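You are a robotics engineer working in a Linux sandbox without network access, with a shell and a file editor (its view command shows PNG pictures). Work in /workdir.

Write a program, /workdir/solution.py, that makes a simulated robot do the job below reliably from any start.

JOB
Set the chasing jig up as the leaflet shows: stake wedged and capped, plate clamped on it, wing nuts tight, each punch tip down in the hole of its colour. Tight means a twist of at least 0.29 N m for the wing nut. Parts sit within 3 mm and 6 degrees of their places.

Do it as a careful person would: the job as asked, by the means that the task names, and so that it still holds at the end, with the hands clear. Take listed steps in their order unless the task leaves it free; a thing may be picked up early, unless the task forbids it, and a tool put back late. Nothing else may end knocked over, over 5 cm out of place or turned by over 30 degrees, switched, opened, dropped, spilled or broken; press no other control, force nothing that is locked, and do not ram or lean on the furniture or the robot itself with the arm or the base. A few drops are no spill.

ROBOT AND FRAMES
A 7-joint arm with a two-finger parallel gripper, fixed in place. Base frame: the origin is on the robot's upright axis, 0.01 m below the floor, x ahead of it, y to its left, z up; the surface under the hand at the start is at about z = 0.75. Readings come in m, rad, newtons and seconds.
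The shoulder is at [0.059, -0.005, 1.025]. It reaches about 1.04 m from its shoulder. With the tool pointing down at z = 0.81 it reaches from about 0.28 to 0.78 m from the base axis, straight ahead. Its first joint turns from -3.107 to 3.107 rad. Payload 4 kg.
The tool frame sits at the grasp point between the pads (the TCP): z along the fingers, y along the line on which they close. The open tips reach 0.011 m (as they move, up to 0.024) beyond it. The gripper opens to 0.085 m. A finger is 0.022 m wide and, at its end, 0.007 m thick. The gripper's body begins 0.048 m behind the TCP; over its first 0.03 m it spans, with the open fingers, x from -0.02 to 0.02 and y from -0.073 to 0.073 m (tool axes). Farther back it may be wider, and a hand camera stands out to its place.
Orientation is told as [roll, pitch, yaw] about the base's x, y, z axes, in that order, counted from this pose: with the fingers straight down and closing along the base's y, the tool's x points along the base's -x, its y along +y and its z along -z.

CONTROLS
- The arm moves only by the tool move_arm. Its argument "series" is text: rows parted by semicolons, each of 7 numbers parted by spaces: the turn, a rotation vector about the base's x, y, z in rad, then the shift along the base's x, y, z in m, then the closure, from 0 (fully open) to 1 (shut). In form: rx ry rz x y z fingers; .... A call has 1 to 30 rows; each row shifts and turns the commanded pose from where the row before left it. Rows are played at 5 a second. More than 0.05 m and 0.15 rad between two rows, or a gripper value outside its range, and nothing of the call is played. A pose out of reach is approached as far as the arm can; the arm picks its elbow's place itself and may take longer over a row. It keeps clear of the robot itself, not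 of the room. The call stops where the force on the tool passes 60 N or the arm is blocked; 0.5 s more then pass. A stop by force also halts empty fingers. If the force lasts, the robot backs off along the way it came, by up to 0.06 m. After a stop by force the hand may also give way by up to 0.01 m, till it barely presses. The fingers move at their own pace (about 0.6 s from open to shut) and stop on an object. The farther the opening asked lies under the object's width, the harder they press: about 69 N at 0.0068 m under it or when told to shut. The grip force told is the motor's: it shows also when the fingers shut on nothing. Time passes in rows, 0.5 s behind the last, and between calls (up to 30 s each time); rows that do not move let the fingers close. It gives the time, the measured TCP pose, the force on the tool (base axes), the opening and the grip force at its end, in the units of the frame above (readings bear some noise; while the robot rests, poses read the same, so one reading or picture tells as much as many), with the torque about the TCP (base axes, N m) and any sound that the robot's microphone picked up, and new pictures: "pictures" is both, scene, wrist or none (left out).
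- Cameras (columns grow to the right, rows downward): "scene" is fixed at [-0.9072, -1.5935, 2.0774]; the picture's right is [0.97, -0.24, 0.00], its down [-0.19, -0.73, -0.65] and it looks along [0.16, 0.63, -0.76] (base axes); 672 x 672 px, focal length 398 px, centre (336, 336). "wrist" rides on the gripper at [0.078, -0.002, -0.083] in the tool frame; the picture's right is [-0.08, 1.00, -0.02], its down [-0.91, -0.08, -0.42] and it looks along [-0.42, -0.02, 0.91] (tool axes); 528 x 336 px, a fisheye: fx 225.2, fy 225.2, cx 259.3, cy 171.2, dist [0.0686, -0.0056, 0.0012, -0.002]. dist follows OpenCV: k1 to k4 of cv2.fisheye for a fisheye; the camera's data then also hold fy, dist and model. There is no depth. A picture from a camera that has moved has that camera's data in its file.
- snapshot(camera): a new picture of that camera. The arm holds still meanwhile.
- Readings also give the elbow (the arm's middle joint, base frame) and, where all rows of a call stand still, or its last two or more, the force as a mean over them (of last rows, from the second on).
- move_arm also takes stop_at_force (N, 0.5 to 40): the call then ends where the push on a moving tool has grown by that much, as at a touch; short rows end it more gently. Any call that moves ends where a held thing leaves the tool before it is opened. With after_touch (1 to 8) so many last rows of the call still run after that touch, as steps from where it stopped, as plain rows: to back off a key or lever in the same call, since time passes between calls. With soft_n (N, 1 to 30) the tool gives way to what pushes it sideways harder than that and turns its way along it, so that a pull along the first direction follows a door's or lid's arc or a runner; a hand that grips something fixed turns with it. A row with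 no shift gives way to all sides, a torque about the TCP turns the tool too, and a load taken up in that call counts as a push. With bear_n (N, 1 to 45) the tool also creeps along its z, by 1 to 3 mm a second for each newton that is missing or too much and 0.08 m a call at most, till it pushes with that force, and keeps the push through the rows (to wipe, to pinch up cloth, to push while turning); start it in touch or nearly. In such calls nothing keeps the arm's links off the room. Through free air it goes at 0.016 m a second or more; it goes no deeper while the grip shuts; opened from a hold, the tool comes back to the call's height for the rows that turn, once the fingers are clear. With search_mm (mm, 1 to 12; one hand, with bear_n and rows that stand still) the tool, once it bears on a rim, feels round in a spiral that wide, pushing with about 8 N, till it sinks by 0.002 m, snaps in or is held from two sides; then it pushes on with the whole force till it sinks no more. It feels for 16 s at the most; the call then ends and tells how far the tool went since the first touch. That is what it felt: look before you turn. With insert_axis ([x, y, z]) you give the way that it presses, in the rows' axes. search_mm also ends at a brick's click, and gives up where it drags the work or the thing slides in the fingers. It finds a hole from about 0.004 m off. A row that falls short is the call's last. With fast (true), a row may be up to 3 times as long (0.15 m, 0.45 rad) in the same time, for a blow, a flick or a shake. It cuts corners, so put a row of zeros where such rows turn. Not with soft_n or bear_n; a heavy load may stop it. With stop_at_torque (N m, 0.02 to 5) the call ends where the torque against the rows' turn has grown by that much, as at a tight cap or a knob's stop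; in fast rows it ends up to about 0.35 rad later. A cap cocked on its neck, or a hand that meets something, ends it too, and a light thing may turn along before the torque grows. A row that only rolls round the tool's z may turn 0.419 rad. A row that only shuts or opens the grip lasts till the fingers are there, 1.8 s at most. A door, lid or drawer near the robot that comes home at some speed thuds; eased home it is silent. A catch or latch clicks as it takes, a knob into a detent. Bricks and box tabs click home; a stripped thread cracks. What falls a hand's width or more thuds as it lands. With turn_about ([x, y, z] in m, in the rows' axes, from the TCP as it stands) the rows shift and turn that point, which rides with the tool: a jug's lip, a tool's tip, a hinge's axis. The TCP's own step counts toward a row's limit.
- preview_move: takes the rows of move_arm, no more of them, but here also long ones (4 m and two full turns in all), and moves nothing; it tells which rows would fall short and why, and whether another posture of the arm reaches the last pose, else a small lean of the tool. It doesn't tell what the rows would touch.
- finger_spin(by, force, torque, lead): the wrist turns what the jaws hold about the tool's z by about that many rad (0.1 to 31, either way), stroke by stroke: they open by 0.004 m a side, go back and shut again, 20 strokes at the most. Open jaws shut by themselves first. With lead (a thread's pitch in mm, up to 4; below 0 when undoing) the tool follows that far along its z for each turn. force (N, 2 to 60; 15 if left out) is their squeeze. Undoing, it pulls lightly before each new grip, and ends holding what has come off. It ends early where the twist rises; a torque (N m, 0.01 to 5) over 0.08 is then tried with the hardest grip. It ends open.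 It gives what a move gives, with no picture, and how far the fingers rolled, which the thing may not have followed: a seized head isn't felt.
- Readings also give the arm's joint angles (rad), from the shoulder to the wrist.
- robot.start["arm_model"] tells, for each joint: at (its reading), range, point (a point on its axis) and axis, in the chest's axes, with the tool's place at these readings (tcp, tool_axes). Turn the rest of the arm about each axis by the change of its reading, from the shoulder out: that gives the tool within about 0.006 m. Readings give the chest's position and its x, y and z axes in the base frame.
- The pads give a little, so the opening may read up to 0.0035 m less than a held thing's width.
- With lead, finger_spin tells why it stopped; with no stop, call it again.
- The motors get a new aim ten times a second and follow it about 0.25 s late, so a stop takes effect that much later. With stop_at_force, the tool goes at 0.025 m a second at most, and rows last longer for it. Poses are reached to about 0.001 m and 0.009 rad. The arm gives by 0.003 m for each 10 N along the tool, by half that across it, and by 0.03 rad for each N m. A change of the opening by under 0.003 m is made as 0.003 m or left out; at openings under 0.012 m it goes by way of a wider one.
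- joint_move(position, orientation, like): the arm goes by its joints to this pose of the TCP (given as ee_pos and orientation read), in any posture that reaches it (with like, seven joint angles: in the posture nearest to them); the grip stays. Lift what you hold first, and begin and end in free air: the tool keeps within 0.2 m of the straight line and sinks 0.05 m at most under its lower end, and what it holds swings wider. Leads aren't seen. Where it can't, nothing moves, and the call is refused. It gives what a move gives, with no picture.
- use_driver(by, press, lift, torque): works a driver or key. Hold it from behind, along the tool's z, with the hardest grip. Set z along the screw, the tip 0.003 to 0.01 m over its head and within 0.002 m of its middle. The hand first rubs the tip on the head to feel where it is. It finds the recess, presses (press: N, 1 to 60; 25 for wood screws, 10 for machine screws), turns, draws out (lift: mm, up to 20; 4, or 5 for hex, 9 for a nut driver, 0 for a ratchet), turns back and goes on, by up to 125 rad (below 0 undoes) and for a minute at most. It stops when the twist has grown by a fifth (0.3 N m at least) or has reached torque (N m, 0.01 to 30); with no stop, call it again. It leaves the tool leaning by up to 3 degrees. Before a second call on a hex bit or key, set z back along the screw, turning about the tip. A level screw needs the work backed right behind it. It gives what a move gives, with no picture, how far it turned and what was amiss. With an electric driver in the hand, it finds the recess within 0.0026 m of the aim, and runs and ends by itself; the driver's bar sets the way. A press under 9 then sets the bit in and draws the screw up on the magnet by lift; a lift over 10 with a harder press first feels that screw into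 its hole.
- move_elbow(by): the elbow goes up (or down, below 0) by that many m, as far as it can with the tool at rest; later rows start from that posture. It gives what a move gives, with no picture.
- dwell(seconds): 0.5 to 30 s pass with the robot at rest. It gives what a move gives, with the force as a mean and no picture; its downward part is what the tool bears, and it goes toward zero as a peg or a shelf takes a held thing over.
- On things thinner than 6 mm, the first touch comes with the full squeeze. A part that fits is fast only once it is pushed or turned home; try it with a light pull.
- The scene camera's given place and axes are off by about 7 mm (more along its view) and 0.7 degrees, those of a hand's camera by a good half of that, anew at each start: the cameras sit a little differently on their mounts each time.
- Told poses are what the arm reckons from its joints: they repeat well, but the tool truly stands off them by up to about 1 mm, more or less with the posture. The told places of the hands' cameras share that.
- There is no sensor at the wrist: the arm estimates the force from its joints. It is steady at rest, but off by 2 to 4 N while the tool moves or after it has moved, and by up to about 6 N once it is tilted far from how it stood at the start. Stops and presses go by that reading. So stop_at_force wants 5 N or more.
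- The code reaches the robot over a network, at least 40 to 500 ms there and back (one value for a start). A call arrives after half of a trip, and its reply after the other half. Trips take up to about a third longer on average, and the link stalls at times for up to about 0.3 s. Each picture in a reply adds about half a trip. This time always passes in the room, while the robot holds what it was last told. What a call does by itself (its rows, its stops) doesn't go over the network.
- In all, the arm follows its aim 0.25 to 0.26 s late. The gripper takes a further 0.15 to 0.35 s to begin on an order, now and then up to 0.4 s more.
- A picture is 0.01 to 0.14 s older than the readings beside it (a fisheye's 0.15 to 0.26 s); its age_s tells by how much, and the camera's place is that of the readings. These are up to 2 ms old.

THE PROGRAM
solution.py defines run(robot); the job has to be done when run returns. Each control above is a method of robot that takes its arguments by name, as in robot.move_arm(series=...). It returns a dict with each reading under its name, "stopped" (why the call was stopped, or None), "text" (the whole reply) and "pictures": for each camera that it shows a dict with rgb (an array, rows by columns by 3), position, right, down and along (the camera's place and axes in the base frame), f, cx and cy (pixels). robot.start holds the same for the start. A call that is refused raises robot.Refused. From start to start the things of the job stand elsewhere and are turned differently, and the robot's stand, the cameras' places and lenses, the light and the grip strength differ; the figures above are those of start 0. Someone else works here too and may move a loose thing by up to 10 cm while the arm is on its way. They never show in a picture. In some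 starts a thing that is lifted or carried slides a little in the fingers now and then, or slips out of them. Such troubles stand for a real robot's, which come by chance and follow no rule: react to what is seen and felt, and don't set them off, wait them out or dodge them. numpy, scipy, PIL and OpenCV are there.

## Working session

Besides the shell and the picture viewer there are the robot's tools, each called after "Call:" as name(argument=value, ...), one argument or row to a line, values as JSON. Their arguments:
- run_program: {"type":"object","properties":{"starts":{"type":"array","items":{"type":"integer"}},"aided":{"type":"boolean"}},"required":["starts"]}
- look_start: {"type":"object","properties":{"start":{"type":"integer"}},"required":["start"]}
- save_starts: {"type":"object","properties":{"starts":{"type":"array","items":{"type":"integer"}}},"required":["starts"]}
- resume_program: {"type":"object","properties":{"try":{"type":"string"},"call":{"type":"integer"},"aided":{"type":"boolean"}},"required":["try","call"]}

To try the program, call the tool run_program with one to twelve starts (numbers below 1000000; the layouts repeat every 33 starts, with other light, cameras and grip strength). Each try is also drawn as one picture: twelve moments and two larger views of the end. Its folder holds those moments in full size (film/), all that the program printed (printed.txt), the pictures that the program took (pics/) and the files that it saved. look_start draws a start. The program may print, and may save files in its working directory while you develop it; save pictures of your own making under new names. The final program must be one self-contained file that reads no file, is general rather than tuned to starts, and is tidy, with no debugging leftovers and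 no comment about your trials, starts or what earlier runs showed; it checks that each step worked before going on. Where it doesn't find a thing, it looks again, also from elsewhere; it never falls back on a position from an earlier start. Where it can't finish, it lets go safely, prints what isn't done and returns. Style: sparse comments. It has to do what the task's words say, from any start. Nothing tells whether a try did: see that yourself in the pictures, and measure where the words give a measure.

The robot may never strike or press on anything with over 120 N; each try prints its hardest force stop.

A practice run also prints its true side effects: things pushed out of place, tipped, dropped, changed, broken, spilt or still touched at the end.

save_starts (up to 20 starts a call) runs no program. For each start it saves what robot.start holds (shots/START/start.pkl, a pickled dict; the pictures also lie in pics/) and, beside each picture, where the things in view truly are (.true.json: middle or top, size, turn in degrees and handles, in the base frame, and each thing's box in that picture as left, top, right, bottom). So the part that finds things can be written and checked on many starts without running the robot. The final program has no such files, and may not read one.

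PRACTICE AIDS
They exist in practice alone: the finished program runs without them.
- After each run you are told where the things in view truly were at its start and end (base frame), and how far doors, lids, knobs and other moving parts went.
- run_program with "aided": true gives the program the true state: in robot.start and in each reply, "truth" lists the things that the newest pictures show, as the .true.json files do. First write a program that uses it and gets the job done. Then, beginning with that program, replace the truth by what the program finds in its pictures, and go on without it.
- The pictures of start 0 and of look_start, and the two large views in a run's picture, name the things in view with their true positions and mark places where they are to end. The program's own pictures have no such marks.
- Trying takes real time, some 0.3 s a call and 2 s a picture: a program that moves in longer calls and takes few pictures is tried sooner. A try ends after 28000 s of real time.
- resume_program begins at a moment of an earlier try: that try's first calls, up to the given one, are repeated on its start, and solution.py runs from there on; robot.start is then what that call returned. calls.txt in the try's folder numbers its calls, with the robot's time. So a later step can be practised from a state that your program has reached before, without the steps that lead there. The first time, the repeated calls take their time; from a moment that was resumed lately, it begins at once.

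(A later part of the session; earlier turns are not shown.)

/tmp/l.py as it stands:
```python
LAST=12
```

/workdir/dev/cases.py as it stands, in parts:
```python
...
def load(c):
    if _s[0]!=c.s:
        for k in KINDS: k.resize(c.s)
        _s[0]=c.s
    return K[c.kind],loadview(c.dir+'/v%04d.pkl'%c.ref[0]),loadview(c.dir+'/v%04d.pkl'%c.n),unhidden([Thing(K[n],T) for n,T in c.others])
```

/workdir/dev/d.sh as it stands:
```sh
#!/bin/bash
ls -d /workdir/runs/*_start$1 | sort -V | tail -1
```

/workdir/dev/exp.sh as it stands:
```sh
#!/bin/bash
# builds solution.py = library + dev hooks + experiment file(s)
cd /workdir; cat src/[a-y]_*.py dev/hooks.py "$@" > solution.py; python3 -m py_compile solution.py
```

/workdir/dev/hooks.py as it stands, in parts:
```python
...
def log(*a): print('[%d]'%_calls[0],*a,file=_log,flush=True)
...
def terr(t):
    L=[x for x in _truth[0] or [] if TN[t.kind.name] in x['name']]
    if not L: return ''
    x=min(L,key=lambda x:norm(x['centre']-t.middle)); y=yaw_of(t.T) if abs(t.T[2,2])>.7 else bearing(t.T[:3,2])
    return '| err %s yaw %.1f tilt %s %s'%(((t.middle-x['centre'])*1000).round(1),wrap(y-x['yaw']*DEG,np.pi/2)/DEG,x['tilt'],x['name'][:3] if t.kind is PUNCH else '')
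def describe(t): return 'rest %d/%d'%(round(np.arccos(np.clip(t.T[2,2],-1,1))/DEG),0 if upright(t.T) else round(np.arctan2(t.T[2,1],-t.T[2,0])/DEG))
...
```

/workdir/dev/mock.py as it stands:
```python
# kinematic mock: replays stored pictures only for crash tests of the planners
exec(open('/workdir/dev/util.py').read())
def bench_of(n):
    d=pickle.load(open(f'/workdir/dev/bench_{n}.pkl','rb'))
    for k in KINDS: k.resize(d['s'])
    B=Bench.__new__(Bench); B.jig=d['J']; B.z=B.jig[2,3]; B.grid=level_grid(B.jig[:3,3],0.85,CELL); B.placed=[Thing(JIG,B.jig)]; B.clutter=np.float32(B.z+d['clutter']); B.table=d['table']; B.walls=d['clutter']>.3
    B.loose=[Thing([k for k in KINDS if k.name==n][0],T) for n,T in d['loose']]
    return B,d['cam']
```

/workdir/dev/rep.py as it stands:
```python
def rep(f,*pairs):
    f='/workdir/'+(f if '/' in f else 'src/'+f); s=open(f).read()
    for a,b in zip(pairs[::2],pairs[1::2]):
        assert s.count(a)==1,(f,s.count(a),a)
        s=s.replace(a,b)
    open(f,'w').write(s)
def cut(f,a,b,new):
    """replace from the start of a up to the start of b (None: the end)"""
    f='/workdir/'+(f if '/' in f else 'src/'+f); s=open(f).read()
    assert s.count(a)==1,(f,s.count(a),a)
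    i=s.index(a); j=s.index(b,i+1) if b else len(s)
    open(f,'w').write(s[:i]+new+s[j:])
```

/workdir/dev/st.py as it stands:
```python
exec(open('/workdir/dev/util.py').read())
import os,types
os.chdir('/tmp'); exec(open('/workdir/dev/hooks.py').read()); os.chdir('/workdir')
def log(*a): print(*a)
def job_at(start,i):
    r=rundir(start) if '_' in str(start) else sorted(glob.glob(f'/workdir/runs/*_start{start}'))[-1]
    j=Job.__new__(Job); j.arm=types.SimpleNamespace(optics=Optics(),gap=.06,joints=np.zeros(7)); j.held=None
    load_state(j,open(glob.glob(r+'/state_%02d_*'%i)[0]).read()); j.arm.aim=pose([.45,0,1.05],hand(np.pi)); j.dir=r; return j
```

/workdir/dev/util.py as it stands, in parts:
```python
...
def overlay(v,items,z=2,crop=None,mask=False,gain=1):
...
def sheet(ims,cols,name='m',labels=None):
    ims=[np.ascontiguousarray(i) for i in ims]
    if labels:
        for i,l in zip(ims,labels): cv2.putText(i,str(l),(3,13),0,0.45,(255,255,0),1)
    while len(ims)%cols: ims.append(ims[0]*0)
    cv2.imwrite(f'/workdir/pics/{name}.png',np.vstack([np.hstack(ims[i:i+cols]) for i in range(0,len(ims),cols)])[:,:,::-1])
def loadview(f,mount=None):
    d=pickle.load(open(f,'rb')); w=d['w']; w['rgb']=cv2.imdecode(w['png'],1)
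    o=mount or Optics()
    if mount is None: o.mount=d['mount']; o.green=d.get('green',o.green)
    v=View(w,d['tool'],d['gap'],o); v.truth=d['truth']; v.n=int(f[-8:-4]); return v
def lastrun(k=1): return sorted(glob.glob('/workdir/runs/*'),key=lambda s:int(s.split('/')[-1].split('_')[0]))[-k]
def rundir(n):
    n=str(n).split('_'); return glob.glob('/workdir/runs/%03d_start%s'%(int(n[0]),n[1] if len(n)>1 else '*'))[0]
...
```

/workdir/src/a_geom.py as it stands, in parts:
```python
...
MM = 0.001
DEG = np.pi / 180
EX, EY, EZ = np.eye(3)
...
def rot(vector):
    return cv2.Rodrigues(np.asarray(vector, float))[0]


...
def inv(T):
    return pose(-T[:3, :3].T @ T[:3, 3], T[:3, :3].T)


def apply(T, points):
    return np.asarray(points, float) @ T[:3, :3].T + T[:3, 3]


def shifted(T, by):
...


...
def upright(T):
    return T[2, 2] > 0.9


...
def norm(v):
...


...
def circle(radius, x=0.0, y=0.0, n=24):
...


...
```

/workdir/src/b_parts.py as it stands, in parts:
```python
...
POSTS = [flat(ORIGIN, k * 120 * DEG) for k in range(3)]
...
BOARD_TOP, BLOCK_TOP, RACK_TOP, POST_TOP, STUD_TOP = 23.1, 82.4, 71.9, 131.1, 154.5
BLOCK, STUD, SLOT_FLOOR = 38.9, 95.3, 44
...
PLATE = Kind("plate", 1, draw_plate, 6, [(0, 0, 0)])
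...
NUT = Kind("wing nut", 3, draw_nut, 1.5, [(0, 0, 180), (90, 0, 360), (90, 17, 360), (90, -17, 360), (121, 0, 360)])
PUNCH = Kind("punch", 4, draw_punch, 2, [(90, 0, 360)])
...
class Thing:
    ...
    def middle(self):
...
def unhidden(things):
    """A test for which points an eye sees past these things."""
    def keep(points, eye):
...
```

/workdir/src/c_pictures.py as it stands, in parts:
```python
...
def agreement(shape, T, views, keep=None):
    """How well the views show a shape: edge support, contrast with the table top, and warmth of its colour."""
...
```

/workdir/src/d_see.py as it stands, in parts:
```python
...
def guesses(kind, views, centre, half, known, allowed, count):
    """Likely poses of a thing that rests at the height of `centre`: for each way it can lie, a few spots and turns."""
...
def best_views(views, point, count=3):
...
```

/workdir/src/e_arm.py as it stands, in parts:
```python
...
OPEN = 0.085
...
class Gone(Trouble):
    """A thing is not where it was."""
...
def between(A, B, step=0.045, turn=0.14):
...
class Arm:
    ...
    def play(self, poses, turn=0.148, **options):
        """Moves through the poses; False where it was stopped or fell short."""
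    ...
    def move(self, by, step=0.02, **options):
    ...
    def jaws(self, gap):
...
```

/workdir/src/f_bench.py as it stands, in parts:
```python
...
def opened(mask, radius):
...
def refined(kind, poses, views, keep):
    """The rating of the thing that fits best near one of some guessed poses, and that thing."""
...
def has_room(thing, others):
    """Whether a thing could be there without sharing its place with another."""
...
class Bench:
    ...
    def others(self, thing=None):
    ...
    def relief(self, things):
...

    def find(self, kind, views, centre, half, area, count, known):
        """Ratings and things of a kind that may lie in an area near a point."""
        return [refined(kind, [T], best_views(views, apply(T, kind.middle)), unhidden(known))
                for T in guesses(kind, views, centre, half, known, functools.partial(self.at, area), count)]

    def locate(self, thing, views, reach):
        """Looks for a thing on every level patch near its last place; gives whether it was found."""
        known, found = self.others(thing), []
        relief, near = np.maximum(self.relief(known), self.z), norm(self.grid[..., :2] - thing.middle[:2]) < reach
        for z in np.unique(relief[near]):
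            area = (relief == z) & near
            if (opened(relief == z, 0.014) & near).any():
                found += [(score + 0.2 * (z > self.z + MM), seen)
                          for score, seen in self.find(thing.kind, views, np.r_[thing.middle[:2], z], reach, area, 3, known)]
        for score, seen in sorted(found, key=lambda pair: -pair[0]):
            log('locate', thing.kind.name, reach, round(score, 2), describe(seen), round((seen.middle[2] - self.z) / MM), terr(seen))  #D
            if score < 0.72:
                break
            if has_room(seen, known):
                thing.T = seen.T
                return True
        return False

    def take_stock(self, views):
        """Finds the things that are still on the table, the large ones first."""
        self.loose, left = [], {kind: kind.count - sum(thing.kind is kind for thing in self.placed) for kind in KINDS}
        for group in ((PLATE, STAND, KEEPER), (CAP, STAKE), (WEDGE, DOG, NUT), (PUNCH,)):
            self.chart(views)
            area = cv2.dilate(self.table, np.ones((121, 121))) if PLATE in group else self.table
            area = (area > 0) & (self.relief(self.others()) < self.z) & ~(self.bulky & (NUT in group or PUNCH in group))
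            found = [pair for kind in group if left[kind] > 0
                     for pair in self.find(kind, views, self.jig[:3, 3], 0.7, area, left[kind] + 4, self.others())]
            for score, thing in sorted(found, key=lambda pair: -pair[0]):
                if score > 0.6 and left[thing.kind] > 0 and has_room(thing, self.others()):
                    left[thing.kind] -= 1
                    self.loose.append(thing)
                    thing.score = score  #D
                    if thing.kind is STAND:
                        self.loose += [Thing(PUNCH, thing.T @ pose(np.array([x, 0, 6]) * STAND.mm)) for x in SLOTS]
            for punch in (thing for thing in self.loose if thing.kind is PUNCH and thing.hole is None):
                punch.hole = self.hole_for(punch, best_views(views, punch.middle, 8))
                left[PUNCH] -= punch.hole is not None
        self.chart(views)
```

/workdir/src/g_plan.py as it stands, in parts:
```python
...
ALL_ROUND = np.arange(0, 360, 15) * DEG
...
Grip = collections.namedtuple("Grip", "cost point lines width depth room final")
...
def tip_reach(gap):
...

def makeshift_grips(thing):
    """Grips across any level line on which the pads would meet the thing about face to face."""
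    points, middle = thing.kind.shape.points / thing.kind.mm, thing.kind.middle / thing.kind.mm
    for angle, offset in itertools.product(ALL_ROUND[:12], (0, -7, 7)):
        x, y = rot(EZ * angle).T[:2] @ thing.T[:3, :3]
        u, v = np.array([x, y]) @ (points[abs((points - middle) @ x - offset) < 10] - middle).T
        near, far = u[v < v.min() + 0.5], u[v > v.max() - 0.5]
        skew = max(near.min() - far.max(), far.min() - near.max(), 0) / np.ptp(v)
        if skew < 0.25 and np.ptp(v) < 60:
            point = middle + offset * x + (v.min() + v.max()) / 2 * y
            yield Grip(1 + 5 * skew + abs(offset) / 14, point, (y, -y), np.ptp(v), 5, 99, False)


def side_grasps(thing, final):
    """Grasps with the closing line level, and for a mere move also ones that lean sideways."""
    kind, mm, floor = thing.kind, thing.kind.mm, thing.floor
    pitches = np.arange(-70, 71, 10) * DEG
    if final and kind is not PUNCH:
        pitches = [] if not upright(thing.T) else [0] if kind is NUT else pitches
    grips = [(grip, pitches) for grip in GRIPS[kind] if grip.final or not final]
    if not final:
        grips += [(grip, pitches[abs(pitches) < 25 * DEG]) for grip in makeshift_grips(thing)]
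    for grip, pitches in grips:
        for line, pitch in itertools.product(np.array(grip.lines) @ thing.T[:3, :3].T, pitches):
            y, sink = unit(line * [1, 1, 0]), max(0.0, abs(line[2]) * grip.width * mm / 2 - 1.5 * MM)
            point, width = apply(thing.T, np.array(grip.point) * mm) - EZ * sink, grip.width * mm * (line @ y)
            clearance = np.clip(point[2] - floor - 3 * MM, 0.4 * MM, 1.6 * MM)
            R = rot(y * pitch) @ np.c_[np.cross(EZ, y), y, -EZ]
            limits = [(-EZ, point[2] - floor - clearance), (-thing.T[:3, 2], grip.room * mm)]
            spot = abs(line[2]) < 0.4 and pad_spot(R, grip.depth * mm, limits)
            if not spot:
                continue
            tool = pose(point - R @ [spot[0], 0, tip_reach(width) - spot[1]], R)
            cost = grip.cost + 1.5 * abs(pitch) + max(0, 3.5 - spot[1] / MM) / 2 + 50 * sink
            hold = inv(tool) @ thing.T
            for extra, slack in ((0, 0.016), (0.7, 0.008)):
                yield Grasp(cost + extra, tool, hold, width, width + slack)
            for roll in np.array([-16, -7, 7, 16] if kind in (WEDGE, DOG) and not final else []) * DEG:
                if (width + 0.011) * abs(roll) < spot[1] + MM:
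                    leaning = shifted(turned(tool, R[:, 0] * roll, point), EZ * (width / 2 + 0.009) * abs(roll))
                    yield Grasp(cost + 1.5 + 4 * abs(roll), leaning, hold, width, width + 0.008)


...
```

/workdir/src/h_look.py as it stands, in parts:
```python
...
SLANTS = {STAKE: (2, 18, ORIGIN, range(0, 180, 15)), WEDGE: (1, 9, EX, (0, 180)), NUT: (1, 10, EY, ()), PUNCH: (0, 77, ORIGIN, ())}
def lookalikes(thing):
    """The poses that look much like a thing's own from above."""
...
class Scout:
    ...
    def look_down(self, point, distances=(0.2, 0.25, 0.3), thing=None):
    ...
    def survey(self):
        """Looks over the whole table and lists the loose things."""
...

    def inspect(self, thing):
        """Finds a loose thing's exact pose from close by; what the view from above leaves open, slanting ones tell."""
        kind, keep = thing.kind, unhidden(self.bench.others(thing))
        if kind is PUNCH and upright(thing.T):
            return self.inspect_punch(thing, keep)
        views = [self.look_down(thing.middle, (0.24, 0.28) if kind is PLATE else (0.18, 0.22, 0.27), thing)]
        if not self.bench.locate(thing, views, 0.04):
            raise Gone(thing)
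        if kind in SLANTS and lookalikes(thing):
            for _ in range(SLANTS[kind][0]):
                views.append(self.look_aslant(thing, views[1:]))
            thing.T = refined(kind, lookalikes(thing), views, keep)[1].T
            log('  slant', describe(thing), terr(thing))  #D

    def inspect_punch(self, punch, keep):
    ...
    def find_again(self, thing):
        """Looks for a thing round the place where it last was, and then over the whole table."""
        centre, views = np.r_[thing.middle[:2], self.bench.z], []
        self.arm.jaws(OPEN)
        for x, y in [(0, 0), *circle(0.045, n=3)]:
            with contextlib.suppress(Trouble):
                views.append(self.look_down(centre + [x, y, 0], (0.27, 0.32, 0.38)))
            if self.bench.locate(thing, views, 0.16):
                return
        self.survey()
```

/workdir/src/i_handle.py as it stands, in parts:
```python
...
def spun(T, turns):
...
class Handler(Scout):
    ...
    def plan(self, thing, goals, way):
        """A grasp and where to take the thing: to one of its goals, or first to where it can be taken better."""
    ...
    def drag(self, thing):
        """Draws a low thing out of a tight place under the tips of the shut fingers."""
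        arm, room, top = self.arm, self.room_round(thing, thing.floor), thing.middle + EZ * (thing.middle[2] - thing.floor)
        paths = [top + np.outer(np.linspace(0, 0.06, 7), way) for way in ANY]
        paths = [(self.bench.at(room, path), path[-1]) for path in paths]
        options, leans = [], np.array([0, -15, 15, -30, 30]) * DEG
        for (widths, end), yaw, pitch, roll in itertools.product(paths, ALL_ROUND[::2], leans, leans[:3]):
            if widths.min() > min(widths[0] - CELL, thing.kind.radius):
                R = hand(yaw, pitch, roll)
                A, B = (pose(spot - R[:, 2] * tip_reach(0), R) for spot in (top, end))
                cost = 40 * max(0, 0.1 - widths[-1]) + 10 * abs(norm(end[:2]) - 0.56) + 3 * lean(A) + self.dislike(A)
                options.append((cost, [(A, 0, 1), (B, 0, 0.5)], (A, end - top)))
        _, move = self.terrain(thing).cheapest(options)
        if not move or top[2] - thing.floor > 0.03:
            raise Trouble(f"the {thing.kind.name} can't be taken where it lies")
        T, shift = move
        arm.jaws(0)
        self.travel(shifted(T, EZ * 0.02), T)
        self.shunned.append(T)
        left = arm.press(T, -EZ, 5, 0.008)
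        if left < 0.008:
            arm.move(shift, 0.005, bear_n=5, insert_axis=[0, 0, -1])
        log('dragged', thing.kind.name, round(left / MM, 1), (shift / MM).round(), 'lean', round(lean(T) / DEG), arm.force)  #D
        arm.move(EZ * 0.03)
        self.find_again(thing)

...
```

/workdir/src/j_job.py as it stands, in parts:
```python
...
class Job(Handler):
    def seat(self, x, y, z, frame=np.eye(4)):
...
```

View /workdir/pics/m.png

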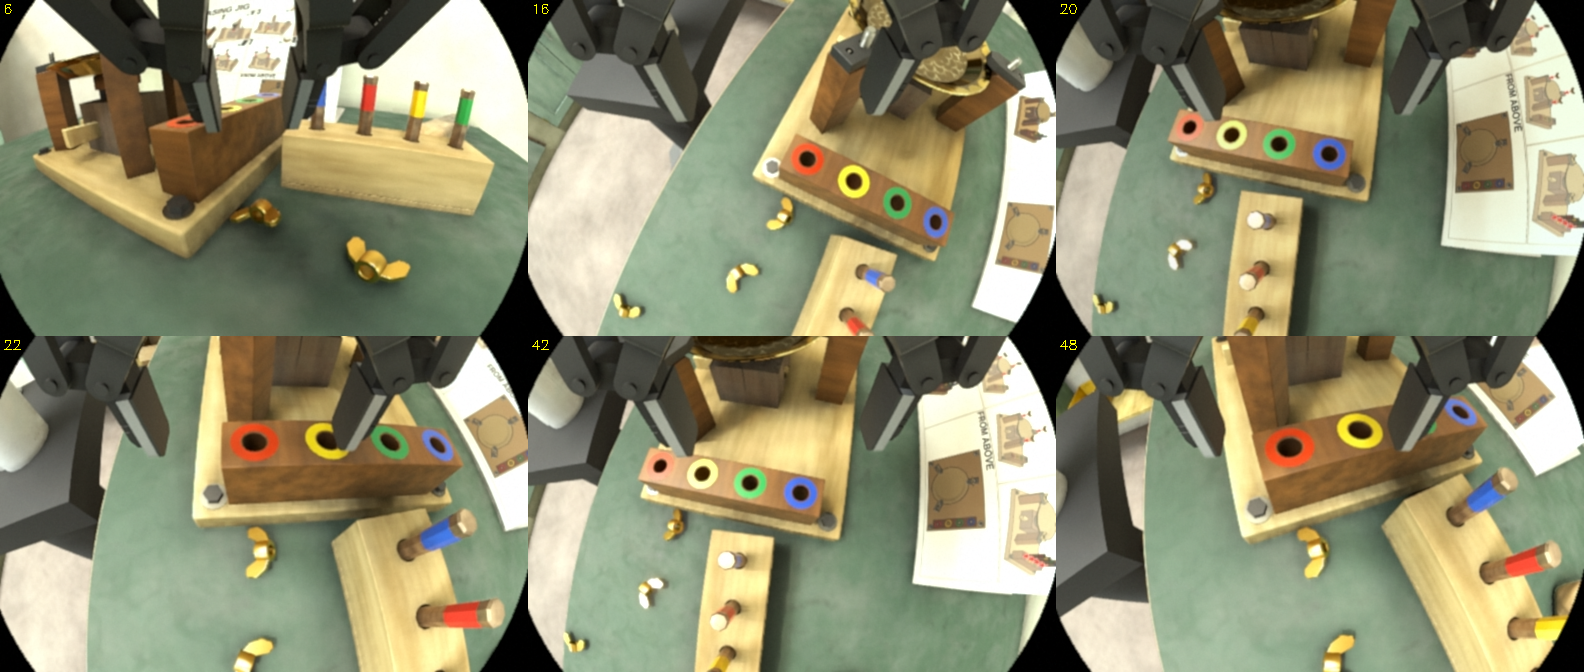

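```bash
cd /workdir && cat > /tmp/a.py <<'E'
exec(open('/workdir/dev/st.py').read())
r=rundir('34_5'); j=job_at('30_5',11); B=j.bench
nut=min([t for t in B.loose if t.kind is NUT],key=lambda t:norm(t.middle[:2]-[.35,-.246]))
known=B.others(nut); keep=unhidden(known); relief=np.maximum(B.relief(known),B.z)
for ns in ((16,),(20,),(42,),(16,20),(16,20,42)):
    V=[loadview(r+'/v%04d.pkl'%n) for n in ns]; near=norm(B.grid[...,:2]-nut.middle[:2])<.16; out=[]
    for z in np.unique(relief[near]):
        if (opened(relief==z,.014)&near).any():
            out+=B.find(NUT,V,np.r_[nut.middle[:2],z],.16,(relief==z)&near,3,known)
    print(ns)
    for s,t in sorted(out,key=lambda p:-p[0]-.2*(p[1].floor>B.z+.002))[:7]:
        P=apply(t.T,NUT.hull)
        print('  ',round(s,2),describe(t),(t.middle-EZ*B.z).round(3),np.round(agreement(NUT.shape,t.T,V,keep)[:2],2),[float(keep(P,v.eye).mean().round(2)) for v in V],has_room(t,known))
E
python3 /tmp/a.py
```

```text
(16,)
   1.16 rest 90/0 [ 0.414 -0.264  0.008] [0.69 0.95] [0.13] False
   1.16 rest 90/-17 [ 0.477 -0.272  0.008] [0.7  0.92] [0.15] False
   1.01 rest 90/-17 [ 0.311 -0.318  0.008] [0.66 0.7 ] [0.69] False
   0.94 rest 121/0 [ 0.478 -0.275  0.007] [0.5  0.88] [0.16] True
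   0.92 rest 121/0 [ 0.343 -0.24   0.007] [0.64 0.56] [1.0] True
   0.91 rest 90/17 [ 0.311 -0.317  0.008] [0.54 0.74] [0.63] False
   0.79 rest 121/0 [ 0.311 -0.32   0.007] [0.45 0.67] [0.56] False
(20,)
   0.8 rest 0/0 [ 0.443 -0.359  0.01 ] [0.63 0.33] [0.17] False
   0.77 rest 121/0 [ 0.342 -0.24   0.007] [0.63 0.28] [1.0] True
   0.53 rest 90/17 [ 0.321 -0.2    0.032] [0.26 0.53] [0.7] False
   0.51 rest 90/0 [ 0.322 -0.2    0.032] [0.25 0.52] [0.64] False
   0.5 rest 121/0 [ 0.351 -0.19   0.083] [0.34 0.33] [1.0] True
   0.46 rest 90/17 [ 0.33  -0.207  0.032] [0.24 0.43] [0.89] False
   0.43 rest 121/0 [ 0.418 -0.267  0.06 ] [0.28 0.31] [0.98] True
(42,)
   0.81 rest 121/0 [ 0.321 -0.152  0.031] [0.42 0.78] [0.35] True
   0.66 rest 90/-17 [ 0.319 -0.202  0.032] [0.37 0.58] [0.77] False
   0.55 rest 90/0 [ 0.322 -0.2    0.032] [0.28 0.54] [0.64] False
   0.55 rest 90/17 [ 0.322 -0.2    0.032] [0.28 0.52] [0.64] False
   0.73 rest 121/0 [ 0.341 -0.237  0.007] [0.61 0.23] [1.0] True
   0.5 rest 121/0 [ 0.351 -0.19   0.083] [0.34 0.33] [1.0] True
   0.66 rest 0/0 [ 0.343 -0.237  0.01 ] [0.55 0.23] [1.0] True
(16, 20)
   0.84 rest 121/0 [ 0.343 -0.24   0.007] [0.63 0.42] [1.0, 1.0] True
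   0.8 rest 0/0 [ 0.443 -0.359  0.01 ] [0.63 0.33] [0.0, 0.17] False
   0.73 rest 90/0 [ 0.344 -0.241  0.008] [0.51 0.44] [1.0, 1.0] True
   0.51 rest 0/0 [ 0.316 -0.166  0.035] [0.27 0.48] [1.0, 0.07] True
   0.71 rest 90/17 [ 0.344 -0.24   0.008] [0.5  0.41] [1.0, 1.0] True
   0.68 rest 90/17 [ 0.311 -0.317  0.008] [0.42 0.52] [0.61, 0.63] False
   0.66 rest 90/-17 [ 0.344 -0.241  0.008] [0.44 0.43] [1.0, 1.0] True
(16, 20, 42)
   0.92 rest 0/0 [ 0.443 -0.358  0.01 ] [0.74 0.37] [0.0, 0.15, 0.15] False
   0.83 rest 0/0 [ 0.438 -0.256  0.01 ] [0.42 0.81] [0.35, 0.17, 0.2] False
   0.57 rest 0/0 [ 0.316 -0.167  0.035] [0.31 0.53] [1.0, 0.06, 0.08] True
   0.57 rest 90/-18 [ 0.319 -0.202  0.032] [0.31 0.52] [0.84, 0.77, 0.77] False
   0.73 rest 121/0 [ 0.343 -0.24   0.007] [0.55 0.37] [1.0, 1.0, 1.0] True
   0.67 rest 90/0 [ 0.344 -0.24   0.008] [0.46 0.41] [1.0, 1.0, 1.0] True
   0.66 rest 90/16 [ 0.344 -0.24   0.008] [0.46 0.39] [1.0, 1.0, 1.0] True
```

```bash
cd /workdir && cat > /tmp/p.py <<'E'
exec(open('/workdir/dev/rep.py').read())
cut('f_bench.py','    def find(self','    def take_stock','''    def find(self, kind, views, centre, half, area, count, known):
        """Ratings and things of a kind that may lie in an area near a point; what is mostly hidden counts for little."""
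        keep = unhidden(known)
        for T in guesses(kind, views, centre, half, known, functools.partial(self.at, area), count):
            near = best_views(views, apply(T, kind.middle))
            score, thing = refined(kind, [T], near, keep)
            shown = max((keep(apply(thing.T, kind.hull), view.eye).mean() for view in near), default=0)
            yield score - 2 * max(0, 0.55 - shown), thing

    def sightings(self, thing, views, centre, reach, least):
        """Where a thing may be, on any level patch near a point, the likeliest first."""
        known, found = self.others(thing), []
        relief, near = np.maximum(self.relief(known), self.z), norm(self.grid[..., :2] - centre[:2]) < reach
        for z in np.unique(relief[near]):
            if (opened(relief == z, 0.014) & near).any():
                found += [(score + 0.2 * (z > self.z + MM), seen) for score, seen in
                          self.find(thing.kind, views, np.r_[centre[:2], z], reach, (relief == z) & near, 3, known)]
        found = sorted((pair for pair in found if pair[0] > least and has_room(pair[1], known)), key=lambda pair: -pair[0])
        for score, seen in found[:1]: log('sighted', thing.kind.name, reach, round(score, 2), describe(seen), round((seen.floor - self.z) / MM), terr(seen))  #D
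        return [seen for _, seen in found]

''')
cut('h_look.py','    def inspect(self','        if kind in SLANTS','''    def look_close(self, thing):
        """Finds a thing from close above its place, and gives the view."""
        view = self.look_down(thing.middle, (0.24, 0.28) if thing.kind is PLATE else (0.18, 0.22, 0.27), thing)
        found = self.bench.sightings(thing, [view], thing.middle, 0.04, 0.72)
        if not found:
            raise Gone(thing)
        thing.T = found[0].T
        return view

    def inspect(self, thing):
        """Finds a loose thing's exact pose; what the view from above leaves open, slanting ones tell."""
        kind, keep = thing.kind, unhidden(self.bench.others(thing))
        if kind is PUNCH and upright(thing.T):
            return self.inspect_punch(thing, keep)
        views = [self.look_close(thing)]
''')
cut('h_look.py','        centre, views = np.r_',None,'''        centre, views, tried = np.r_[thing.middle[:2], self.bench.z], [], []
        self.arm.jaws(OPEN)
        for x, y in [(0, 0), *circle(0.045, n=3)]:
            with contextlib.suppress(Trouble):
                views.append(self.look_down(centre + [x, y, 0], (0.27, 0.32, 0.38)))
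            for seen in self.bench.sightings(thing, views, centre, 0.16, 0.62)[:4]:
                if all(norm(seen.middle - spot) > 0.02 for spot in tried):
                    thing.T = seen.T
                    tried.append(seen.middle)
                    with contextlib.suppress(Trouble):
                        return self.look_close(thing)
        self.survey()
''')
rep('i_handle.py','''            arm.move(shift, 0.005, bear_n=5, insert_axis=[0, 0, -1])
''','''            arm.play([arm.aim] * 8 + between(arm.aim, shifted(arm.aim, shift), 0.004), bear_n=9, insert_axis=[0, 0, -1])
''')
E
python3 /tmp/p.py; grep -n "locate" src/*.py dev/*.py | cut -c1-140; dev/res.sh 030_start5 11 /tmp/l.py
```

```text
runs/030_start5/state_11_275.bin
```

Call:
resume_program(
  try="030_start5",
  call=295,
  aided=true,
)

```text
start 5: the program ran to its end; ended at 959 s after 154 calls; force stops 0; side effects: none; picture: runs/035_start5/film.png
truly, at the start (base frame, m): round steel stake middle [0.671, 0.032, 0.787], turned -174.0 degrees; pale wedge middle [0.545, 0.389, 0.758], turned 12.0 degrees; leather cap middle [0.474, 0.321, 0.757], turned 59.0 degrees; fish scale plate middle [0.685, 0.311, 0.757], turned 123.0 degrees; clamp dog middle [0.352, -0.507, 0.752], turned -13.0 degrees; clamp dog middle [0.239, -0.485, 0.752], turned -17.0 degrees; clamp dog middle [0.554, -0.373, 0.752], turned 75.0 degrees; red banded punch middle [0.423, -0.325, 0.803], turned 160.0 degrees; yellow banded punch middle [0.416, -0.37, 0.803], turned -105.0 degrees; green banded punch middle [0.409, -0.414, 0.803], turned 89.0 degrees; blue banded punch middle [0.431, -0.281, 0.803], turned 100.0 degrees; wing nut middle [0.179, -0.401, 0.756], turned 170.0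 degrees; wing nut middle [0.35, -0.246, 0.756], turned -91.0 degrees; wing nut middle [0.312, -0.317, 0.756], turned 52.0 degrees; stake keeper middle [0.569, 0.13, 0.768], turned -78.0 degrees; leaflet middle [0.795, -0.135, 0.89], turned -105.0 degrees
truly, at the end (base frame, m): pale wedge middle [0.429, -0.036, 0.804], turned -104.0 degrees; fish scale plate middle [0.447, -0.042, 0.875], turned 49.0 degrees; clamp dog middle [0.421, 0.054, 0.89], turned 106.0 degrees; clamp dog middle [0.378, -0.112, 0.89], turned -134.0 degrees; clamp dog middle [0.543, -0.065, 0.89], turned -14.0 degrees; red banded punch middle [0.423, -0.325, 0.803], turned 160.0 degrees; yellow banded punch middle [0.416, -0.37, 0.803], turned -105.0 degrees; green banded punch middle [0.409, -0.414, 0.803], turned 89.0 degrees; blue banded punch middle [0.431, -0.281, 0.803], turned 100.0 degrees; wing nut middle [0.179, -0.401, 0.756], turned 170.0 degrees; wing nut middle [0.431, 0.339, 0.758], turned 39.0 degrees; wing nut middle [0.544, -0.066, 0.914], turned -14.0 degrees; stake keeper middle [0.569, 0.13, 0.768], turned -78.0 degrees; punch stand middle [0.42, -0.348, 0.774], turned -99.0 degrees; leaflet middle [0.795, -0.135, 0.89], turned -105.0 degrees
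The chasing jig is set up.
```

```bash
cd /workdir && cut -c1-170 $(dev/d.sh 5)/log.txt | grep -v END; cat > /tmp/a.py <<'E'
exec(open('/workdir/dev/util.py').read())
last=None
for f in sorted(glob.glob(lastrun()+'/v*.pkl')):
    v=loadview(f); x=[(t['centre'],t['yaw'],t['tilt']) for t in v.truth if 'nut' in t['name'] and t['centre'][1]>-.3]
    if x!=last: print(v.n,x)
    last=x
E
python3 /tmp/a.py
```

```text
[0] ===== 11 start wing nut 1 t 609.4 cpu 0
[2] sighted wing nut 0.04 0.85 rest 90/0 0 | err [ 0.4 -0.5 -0.7] yaw -2.9 tilt 90 
[6]   slant rest 90/16 | err [ 0.3 -0.5 -0.6] yaw -0.1 tilt 90 
[6] plan wing nut inf
[12] dragged wing nut 0.3 [-58. -16.   0.] lean 15 [ 5.   2.  10.4]
[16] sighted wing nut 0.16 0.92 rest 121/0 0 | err [-0.2 -1.2 -1.4] yaw -0.5 tilt 121 
[18] sighted wing nut 0.04 0.89 rest 121/0 0 | err [-0.1 -0.9 -1.4] yaw -0.1 tilt 121 
[20] sighted wing nut 0.04 0.89 rest 121/0 0 | err [-0.1 -0.9 -1.4] yaw -0.3 tilt 121 
[24]   slant rest 121/0 | err [ 0.2 -0.7 -1.4] yaw 0.4 tilt 121 
[24] plan wing nut inf
[32] dragged wing nut 2.0 [-58. -16.   0.] lean 15 [7.8 1.1 7.6]
[36] sighted wing nut 0.16 1.05 rest 90/0 0 | err [ 0.3 -0.4 -0.7] yaw 1.0 tilt 90 
[38] sighted wing nut 0.04 0.88 rest 90/0 0 | err [-0.1  0.1 -0.7] yaw 2.7 tilt 90 
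[42] sighted wing nut 0.04 0.89 rest 90/17 0 | err [ 0.1 -0.4 -0.6] yaw 1.3 tilt 90 
[46]   slant rest 90/-17 | err [-0.4 -0.9 -0.6] yaw 1.4 tilt 90 
[46] plan wing nut inf
[52] dragged wing nut 1.1 [-58. -16.   0.] lean 15 [4.3 2.2 9.3]
[56] sighted wing nut 0.16 0.94 rest 90/17 0 | err [-0.8 -1.7 -0.6] yaw 3.6 tilt 90 
[58] sighted wing nut 0.04 1.09 rest 90/0 0 | err [ 0.2 -1.1 -0.7] yaw -1.6 tilt 90 
[60] sighted wing nut 0.04 1.09 rest 90/0 0 | err [ 0.  -0.8 -0.7] yaw -0.6 tilt 90 
[62]   slant rest 90/-17 | err [ 0.4 -1.5 -0.6] yaw -0.4 tilt 90 
[62] plan wing nut inf
[62]   detour righted 5.24
[65] hover wing nut 0.88 [ 1.6 -0.8  0. ] | err [ 2.  -2.2 -0.6] yaw -0.5 tilt 90 
[67] gripped wing nut -12.3 0.1 lean 20
[69] TROUBLE the wing nut was not gripped
[73] sighted wing nut 0.04 0.73 rest 90/-17 0 | err [-0.3 -0.8 -0.6] yaw -0.2 tilt 90 
[75]   slant rest 90/-16 | err [-0.4 -0.7 -0.6] yaw -0.2 tilt 90 
[75] plan wing nut inf
[75]   detour righted 7.76
[79] hover wing nut 0.87 [-0.8 -1.2  0. ] | err [-1.1 -1.9 -0.6] yaw 1.9 tilt 90 
[83] touch -1.2 [-0.4  0.9  1. ]
[84] gripped wing nut 1.2 68.3 lean 0
[85] ref [ 0. -0. -0.] | err [13.5 62.5 -0.5] yaw 15.8 tilt 90 
[92] reseat wing nut 0.97 1.16 [ 0.3 -0.4 -5.6] [ 0.   4.3 -0. ] | err [ 0.7 -0.1 -1.3] yaw 0.6 tilt 23  gap -0.6
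[93] set down -2.0
[98] TROUBLE the wing nut is not where it was
[101] sighted wing nut 0.16 0.77 rest 0/0 0 | err [ 0.1  0.3 -1. ] yaw 0.7 tilt 0 
[103] sighted wing nut 0.04 0.91 rest 0/0 0 | err [-0.2  0.3 -1. ] yaw -0.3 tilt 0 
[108] sighted wing nut 0.04 0.98 rest 90/0 0 | err [-1.  -0.6 -1.7] yaw 0.4 tilt 90 
[112]   slant rest 90/0 | err [-0.7 -0.7 -1.6] yaw 0.5 tilt 90 
[112] plan wing nut inf
[112]   detour righted 5.51
[115] hover wing nut 1.13 [-0.  -0.3  0. ] | err [-0.8 -0.9 -1.6] yaw 0.4 tilt 90 
[118] gripped wing nut 0.0 68.9 lean 20
[119] ref [-0.3 -0.2 -0.1] | err [-0.6 -1.1 -1.6] yaw 0.6 tilt 90 
[124] reseat wing nut 1.31 1.31 [-0.2 -0.6 -0.1] [ 0.  -1.6  0. ] | err [-1.2 -0.7 -0.9] yaw -1.0 tilt 24  gap 0.0
[125] set down 1.0
[130] sighted wing nut 0.04 1.04 rest 0/0 0 | err [-0.9 -0.7 -1. ] yaw 0.6 tilt 0 
[130] plan wing nut 0.0
[133] hover wing nut 1.12 [0.2 0.4 0. ] | err [-0.7 -0.3 -1. ] yaw -0.6 tilt 0 
[136] gripped wing nut 0.0 68.4 lean 0
[137] ref [-0.5  0.1 -0. ] | err [ 0.2  0.1 -0.8] yaw 0.7 tilt 0 
[143] reseat wing nut 1.49 1.49 [-0.3 -0.2  0.8] [ 0.   0.2 -0. ] | err [ 0.2 -1.5 -1.5] yaw -0.3 tilt 0  gap 0.0
[143] jig shift [-0.2  0.   0. ] 0.76
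[146] pressed -3.1 [ 0.  -0.2 -3.1] [ 0.6 -1.7 -0.5]
[150] on stud 0.64 [-0.1  0.   8.3] | err [ 0.2 -0.7 -0.3] yaw 0.1 tilt 0 
[151] ===== end t 953.9
2 [([0.348, -0.239, 0.755], -109.0, 90)]
16 [([0.344, -0.239, 0.755], -110.0, 121)]
36 [([0.348, -0.243, 0.755], -110.0, 90)]
56 [([0.292, -0.259, 0.755], -110.0, 90)]
73 [([0.326, -0.253, 0.755], 158.0, 90)]
85 []
92 [([0.474, 0.296, 0.782], 28.0, 23)]
98 [([0.431, 0.339, 0.758], 39.0, 0)]
108 []
143 [([0.544, -0.065, 0.937], 166.0, 0)]
150 [([0.544, -0.066, 0.914], -14.0, 0)]
154 [([0.431, 0.339, 0.758], 39.0, 0), ([0.544, -0.066, 0.914], -14.0, 0)]
```

```bash
cd /workdir && sed -n '65,68p;80,85p' runs/035_start5/trace.txt | sed -E 's/([0-9]\.[0-9]{4})[0-9]+/\1/g; s/the force on the tool changed.*got ee/ee/' | cut -c1-250; cat > /tmp/a.py <<'E'
exec(open('/workdir/dev/st.py').read())
r=rundir('35_5')
j=job_at('30_5',11); j.shunned=[]
nut=min([t for t in j.bench.loose if t.kind is NUT],key=lambda t:norm(t.middle[:2]-[.35,-.246]))
ims=[]
for ns,c in (((60,62,65),[.292,-.259,0]),((73,75,79),[.326,-.253,0])):
    V=[loadview(r+'/v%04d.pkl'%n) for n in ns]
    nut.T=j.bench.sightings(nut,V[:1],np.array(c),.04,.7)[0].T
    print([round(refined(NUT,[T],V[:2],None)[0],2) for T in lookalikes(nut)],[round(refined(NUT,[T],V,None)[0],2) for T in lookalikes(nut)])
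    nut.T=refined(NUT,lookalikes(nut),V[:2],None)[1].T
    g,T,f=j.plan(nut,spun(j.seat(STUD,0,STUD_TOP-4,POSTS[0]),ALL_ROUND),-EZ)
    print(g.cost,g.width,g.opening); print(g.hold)
    tip=tip_reach(g.width)
    print('pad corners in nut frame',apply(inv(g.hold),[[x,0,z] for x in(-.011,.011) for z in (tip,tip-.02)])/MM)
    print('pad corners z',(apply(g.tool,[[x,0,z] for x in(-.011,.011) for z in (tip,tip-.02)])[:,2]-j.bench.z)/MM)
    ims+=[overlay(v,[(NUT.shape,nut.T,1)],4,crop=(nut.middle,50)) for v in V]
sheet(ims,3)
E
python3 /tmp/a.py
```

```text
65 move_arm {'pictures': 'wrist', 'n': 1, 'd': [0.0, 0.0, 0.0], 'g': 55.5} -> ee_pos=[0.2844, -0.2578, 0.8137] orientation=[0.005, -0.349, -0.262] ft_force=[-0.7, 0.8, -0.1] mean force=[-0.68, 0.74, -0.13] torque=[0.03, -0.05, -0.26] finger_gap=0.055
66 move_arm {'stop_at_force': 9, 'n': 2, 'd': [0.9, -0.4, -40.4], 'g': 55.5} -> ee_pos=[0.2854, -0.2579, 0.773] orientation=[-0.004, -0.347, -0.26] ft_force=[-1.5, 0.6, 1.8] torque=[0.11, -0.06, -0.06] finger_gap=0.0552 grip_force=0.0 joint angles=[-
67 move_arm {'n': 1, 'd': [0.0, 0.0, 0.0], 'g': 27.5} -> ee_pos=[0.2855, -0.258, 0.7732] orientation=[-0.004, -0.347, -0.26] ft_force=[-1.5, -0.1, 1.0] mean force=[-1.54, 0.3, 2.48] torque=[0.15, -0.14, -0.18] finger_gap=0.0272 grip_force=0.1 joint a
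68 move_arm {'n': 1, 'd': [0.0, 0.0, 0.0], 'g': 55.5} -> ee_pos=[0.2855, -0.258, 0.7731] orientation=[-0.004, -0.347, -0.26] ft_force=[-1.6, -0.1, 1.0] mean force=[-1.55, -0.11, 1.14] torque=[0.15, -0.16, -0.18] finger_gap=0.0552 grip_force=0.0 joint
80 move_arm {'stop_at_force': 9, 'n': 2, 'd': [-0.5, -0.7, -40.0], 'g': 55.1} -> ee_pos=[0.3279, -0.246, 0.7704] orientation=[0.004, 0.003, -1.958] ft_force=[0.1, 0.6, 1.3] torque=[-0.11, -0.24, -0.03] finger_gap=0.0552 grip_force=0.1 joint angles=[-
81 move_arm {'n': 1, 'd': [0.0, -1.0, 0.0], 'g': 55.1} -> ee_pos=[0.3281, -0.2472, 0.7704] orientation=[-0.005, 0.0, -1.958] ft_force=[-0.7, 1.2, 0.9] torque=[-0.19, -0.29, 0.03] finger_gap=0.0552 grip_force=0.0 joint angles=[-0.873, 0.625, -0.171, 2
82 move_arm {'n': 1, 'd': [0.0, 0.0, 0.0], 'g': 47.1} -> ee_pos=[0.328, -0.2475, 0.7704] orientation=[-0.005, 0.0, -1.958] ft_force=[-0.7, 1.3, 1.0] mean force=[-0.8, 1.25, 0.93] torque=[-0.09, -0.16, -0.08] finger_gap=0.0472 grip_force=0.0 joint ang
83 move_arm {'stop_at_force': 5, 'n': 7, 'd': [0.0, 0.0, -6.0], 'g': 47.1} -> stopped=stopped in row 4: ee_pos=[0.328, -0.2475, 0.7689] orientation=[-0.005, 0.0, -1.958] ft_force=[-0.4, 0.9, 1.0] torque=[-0.19, -0.18, -0.05] finger_gap=0.0472 grip_fo
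84 move_arm {'n': 1, 'd': [0.0, 0.0, 0.0], 'g': 27.1} -> ee_pos=[0.3285, -0.2477, 0.77] orientation=[-0.002, 0.0, -1.958] ft_force=[0.4, 0.8, 5.1] mean force=[-0.03, 0.8, 3.28] torque=[-0.07, -0.21, -0.1] finger_gap=0.0403 grip_force=68.3 joint angle
85 move_arm {'pictures': 'wrist', 'n': 1, 'd': [0.0, 0.0, 0.0], 'g': 27.1} -> ee_pos=[0.3283, -0.2476, 0.77] orientation=[-0.002, 0.0, -1.958] ft_force=[0.6, 0.6, 4.5] mean force=[0.44, 0.72, 5.23] torque=[-0.06, -0.21, -0.1] finger_gap=0.0403 grip_f
sighted wing nut 0.04 1.09 rest 90/0 0 
[np.float64(0.97), np.float64(0.75), np.float64(1.0), np.float64(0.72)] [np.float64(0.94), np.float64(0.64), np.float64(0.96), np.float64(0.68)]
plan wing nut inf
  detour righted 5.24
2.0235987755982987 0.03944985765317415 0.05544985765317415
[[ 0.3008  0.1854  0.9355 -0.0112]
 [ 0.2928 -0.9515  0.0944 -0.0014]
 [ 0.9076  0.2455 -0.3405  0.0242]
 [ 0.      0.      0.      1.    ]]
pad corners in nut frame [[ -0.8816  -1.6845   0.813 ]
 [-19.0342  -6.5946   7.6228]
 [  5.736    2.394   21.3939]
 [-12.4166  -2.516   28.2037]]
pad corners z [ 9.1637 27.9576  1.6393 20.4331]
sighted wing nut 0.04 0.73 rest 90/-17 0 
[np.float64(0.72), np.float64(0.45), np.float64(0.85), np.float64(0.58)] [np.float64(0.75), np.float64(0.48), np.float64(0.83), np.float64(0.6)]
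plan wing nut inf
  detour righted 7.76
0.5545396227450411 0.03911447204180556 0.055114472041805564
[[ 0.     -0.      1.     -0.0187]
 [ 0.2814 -0.9596  0.      0.    ]
 [ 0.9596  0.2814 -0.      0.0157]
 [ 0.      0.      0.      1.    ]]
pad corners in nut frame [[  6.7648   1.9838   7.7458]
 [-12.427   -3.6443   7.7458]
 [  6.7648   1.9838  29.7458]
 [-12.427   -3.6443  29.7458]]
pad corners z [ 0.779 20.779  0.779 20.779]
```

View /workdir/pics/m.png

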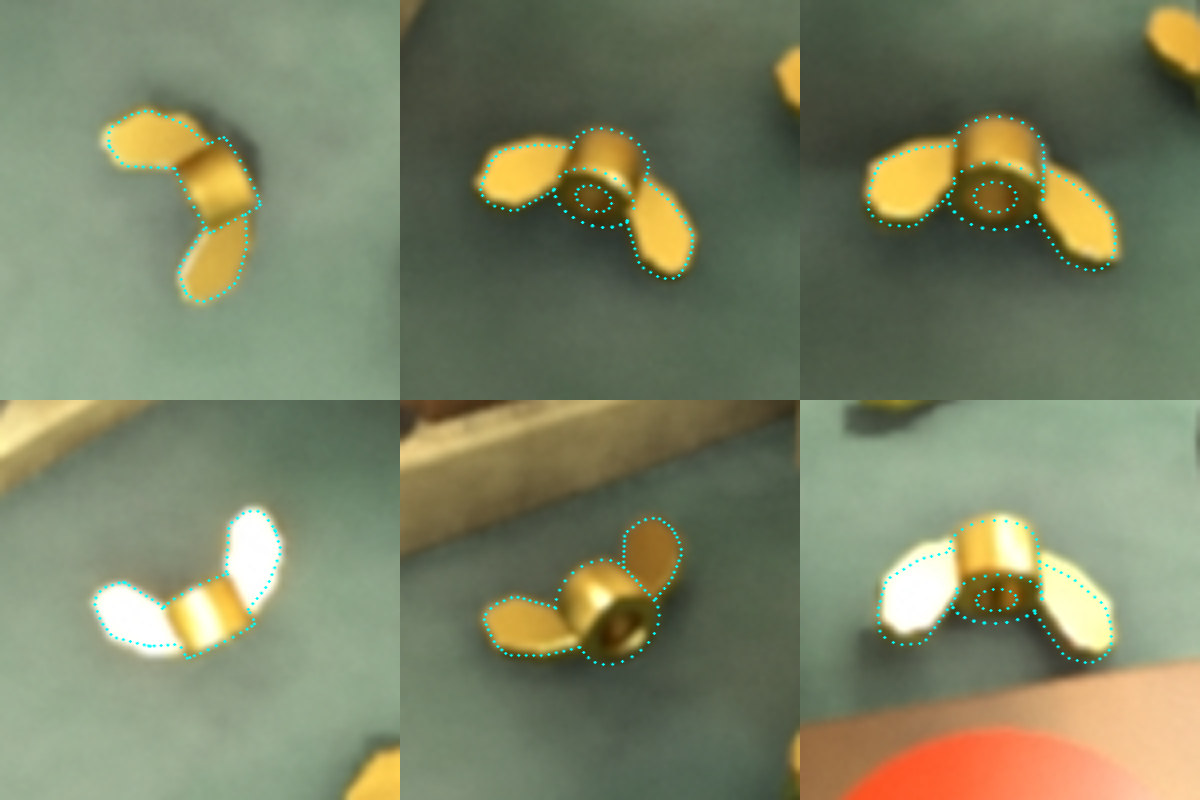

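```bash
cd /workdir && cat > /tmp/p.py <<'E'
exec(open('/workdir/dev/rep.py').read())
cut('g_plan.py','def makeshift_grips','def side_grasps','''def makeshift_grips(thing):
    """Grips across any level line on which the pads would meet the thing about face to face."""
    middle = thing.kind.middle / thing.kind.mm
    points = thing.kind.shape.points / thing.kind.mm - middle
    for angle, offset in itertools.product(ALL_ROUND[:12], (0, -7, 7)):
        x, y, z = axes = rot(EZ * angle).T @ thing.T[:3, :3]
        u, v, w = axes @ points[abs(points @ x - offset) < 10].T
        near, far = v < v.min() + 0.5, v > v.max() - 0.5
        skew = max(u[near].min() - u[far].max(), u[far].min() - u[near].max(), 0) / np.ptp(v)
        if skew < 0.25 and np.ptp(v) < 60:
            point = middle + [offset, (v.min() + v.max()) / 2, min(w[near].mean(), w[far].mean())] @ axes
            yield Grip(1.5 + 5 * skew + abs(offset) / 14, point, (y, -y), np.ptp(v), 5, 99, False)


''')
rep('g_plan.py','''        grips += [(grip, pitches[abs(pitches) < 25 * DEG]) for grip in makeshift_grips(thing)]''','''        grips += [(grip, [0]) for grip in makeshift_grips(thing)]''',
'x, y, z = axes =','x, y, _ = axes =')
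E
python3 /tmp/p.py; (python3 dev/plantest.py 0 2 6 7 8 11 13 > /tmp/o1 & python3 dev/plantest.py 16 18 19 21 24 26 27 > /tmp/o2; wait; cat /tmp/o1 /tmp/o2); dev/exp.sh
```

```text
0 3 s: pla 3.8/48, win R4.1/20>55 0.0/0, win R2.7/20>55 0.0/0, win R2.7/20>55 0.0/0
2 3 s: pla 3.6/48, win R3.6/20>55 0.0/0, win R5.2/20>46 0.0/0, win R3.2/20>55 0.0/0
6 3 s: pla 3.6/48, win R3.6/30>45 0.0/0, win R6.3/0>66 0.0/0, win R2.6/20>55 0.0/0
7 4 s: pla 4.3/48, dog R3.4/0>0 0.2/0, win C2.1/0>0 R2.1/40>50 0.0/0, win R3.9/30>45 0.1/0, win R3.1/20>55 0.0/0
8 4 s: pla 3.5/48, win R4.0/30>45 0.0/0, win R3.0/20>55 0.0/0, win C0.9/10>10 R3.9/30>45 0.0/0
11 4 s: pla 3.6/48, dog R1.9/10>10 0.2/0, win C4.0/0>0 R3.4/30>45 0.0/0, win R5.0/10>56 0.0/0, win R3.3/20>55 0.0/0
13 3 s: pla 3.5/48, win C4.5/0>0 R3.0/20>55 0.0/0, win R3.7/40>50 0.0/0, win R2.7/40>35 0.0/0
16 6 s: wed R6.0/19>10 0.3/0, pla 4.5/48, win C4.1/0>0 R2.7/40>50 0.0/0, win C1.4/0>0 R2.6/40>50 0.0/0, win C1.9/0>31 R2.6/40>50 0.0/0
18 3 s: pla 3.7/48, win R4.2/20>55 0.0/0, win R2.9/20>55 0.0/0, win R2.5/20>55 0.0/0
19 4 s: pla 3.5/48, dog R1.7/0>0 0.3/0, win C2.4/0>31 R3.3/20>55 0.0/0, win R2.8/20>55 0.0/0, win R8.6/0>66 0.0/0
21 5 s: wed R6.7/40>40 R6.3/16>0 0.5/0, pla 3.6/48, win C1.4/0>0 R2.6/20>55 0.0/0, win R6.1/10>56 0.0/0, win R3.1/30>45 0.0/0
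24 5 s: wed R4.0/20>20 0.3/0, pla 4.5/48, dog R3.2/0>0 0.2/0, win C3.2/0>0 R4.3/40>50 0.0/0, win R2.1/40>50 0.0/0, win R2.5/20>55 0.0/0
26 4 s: pla 3.5/48, win C4.4/0>0 R2.4/50>40 0.0/0, win R3.1/40>50 0.0/0, win C1.6/20>20 R2.7/50>40 0.0/0
27 2 s: pla 4.0/48, win R4.0/40>50 0.0/0, win R2.6/50>40 0.0/0, win R4.6/10>56 0.0/0
```

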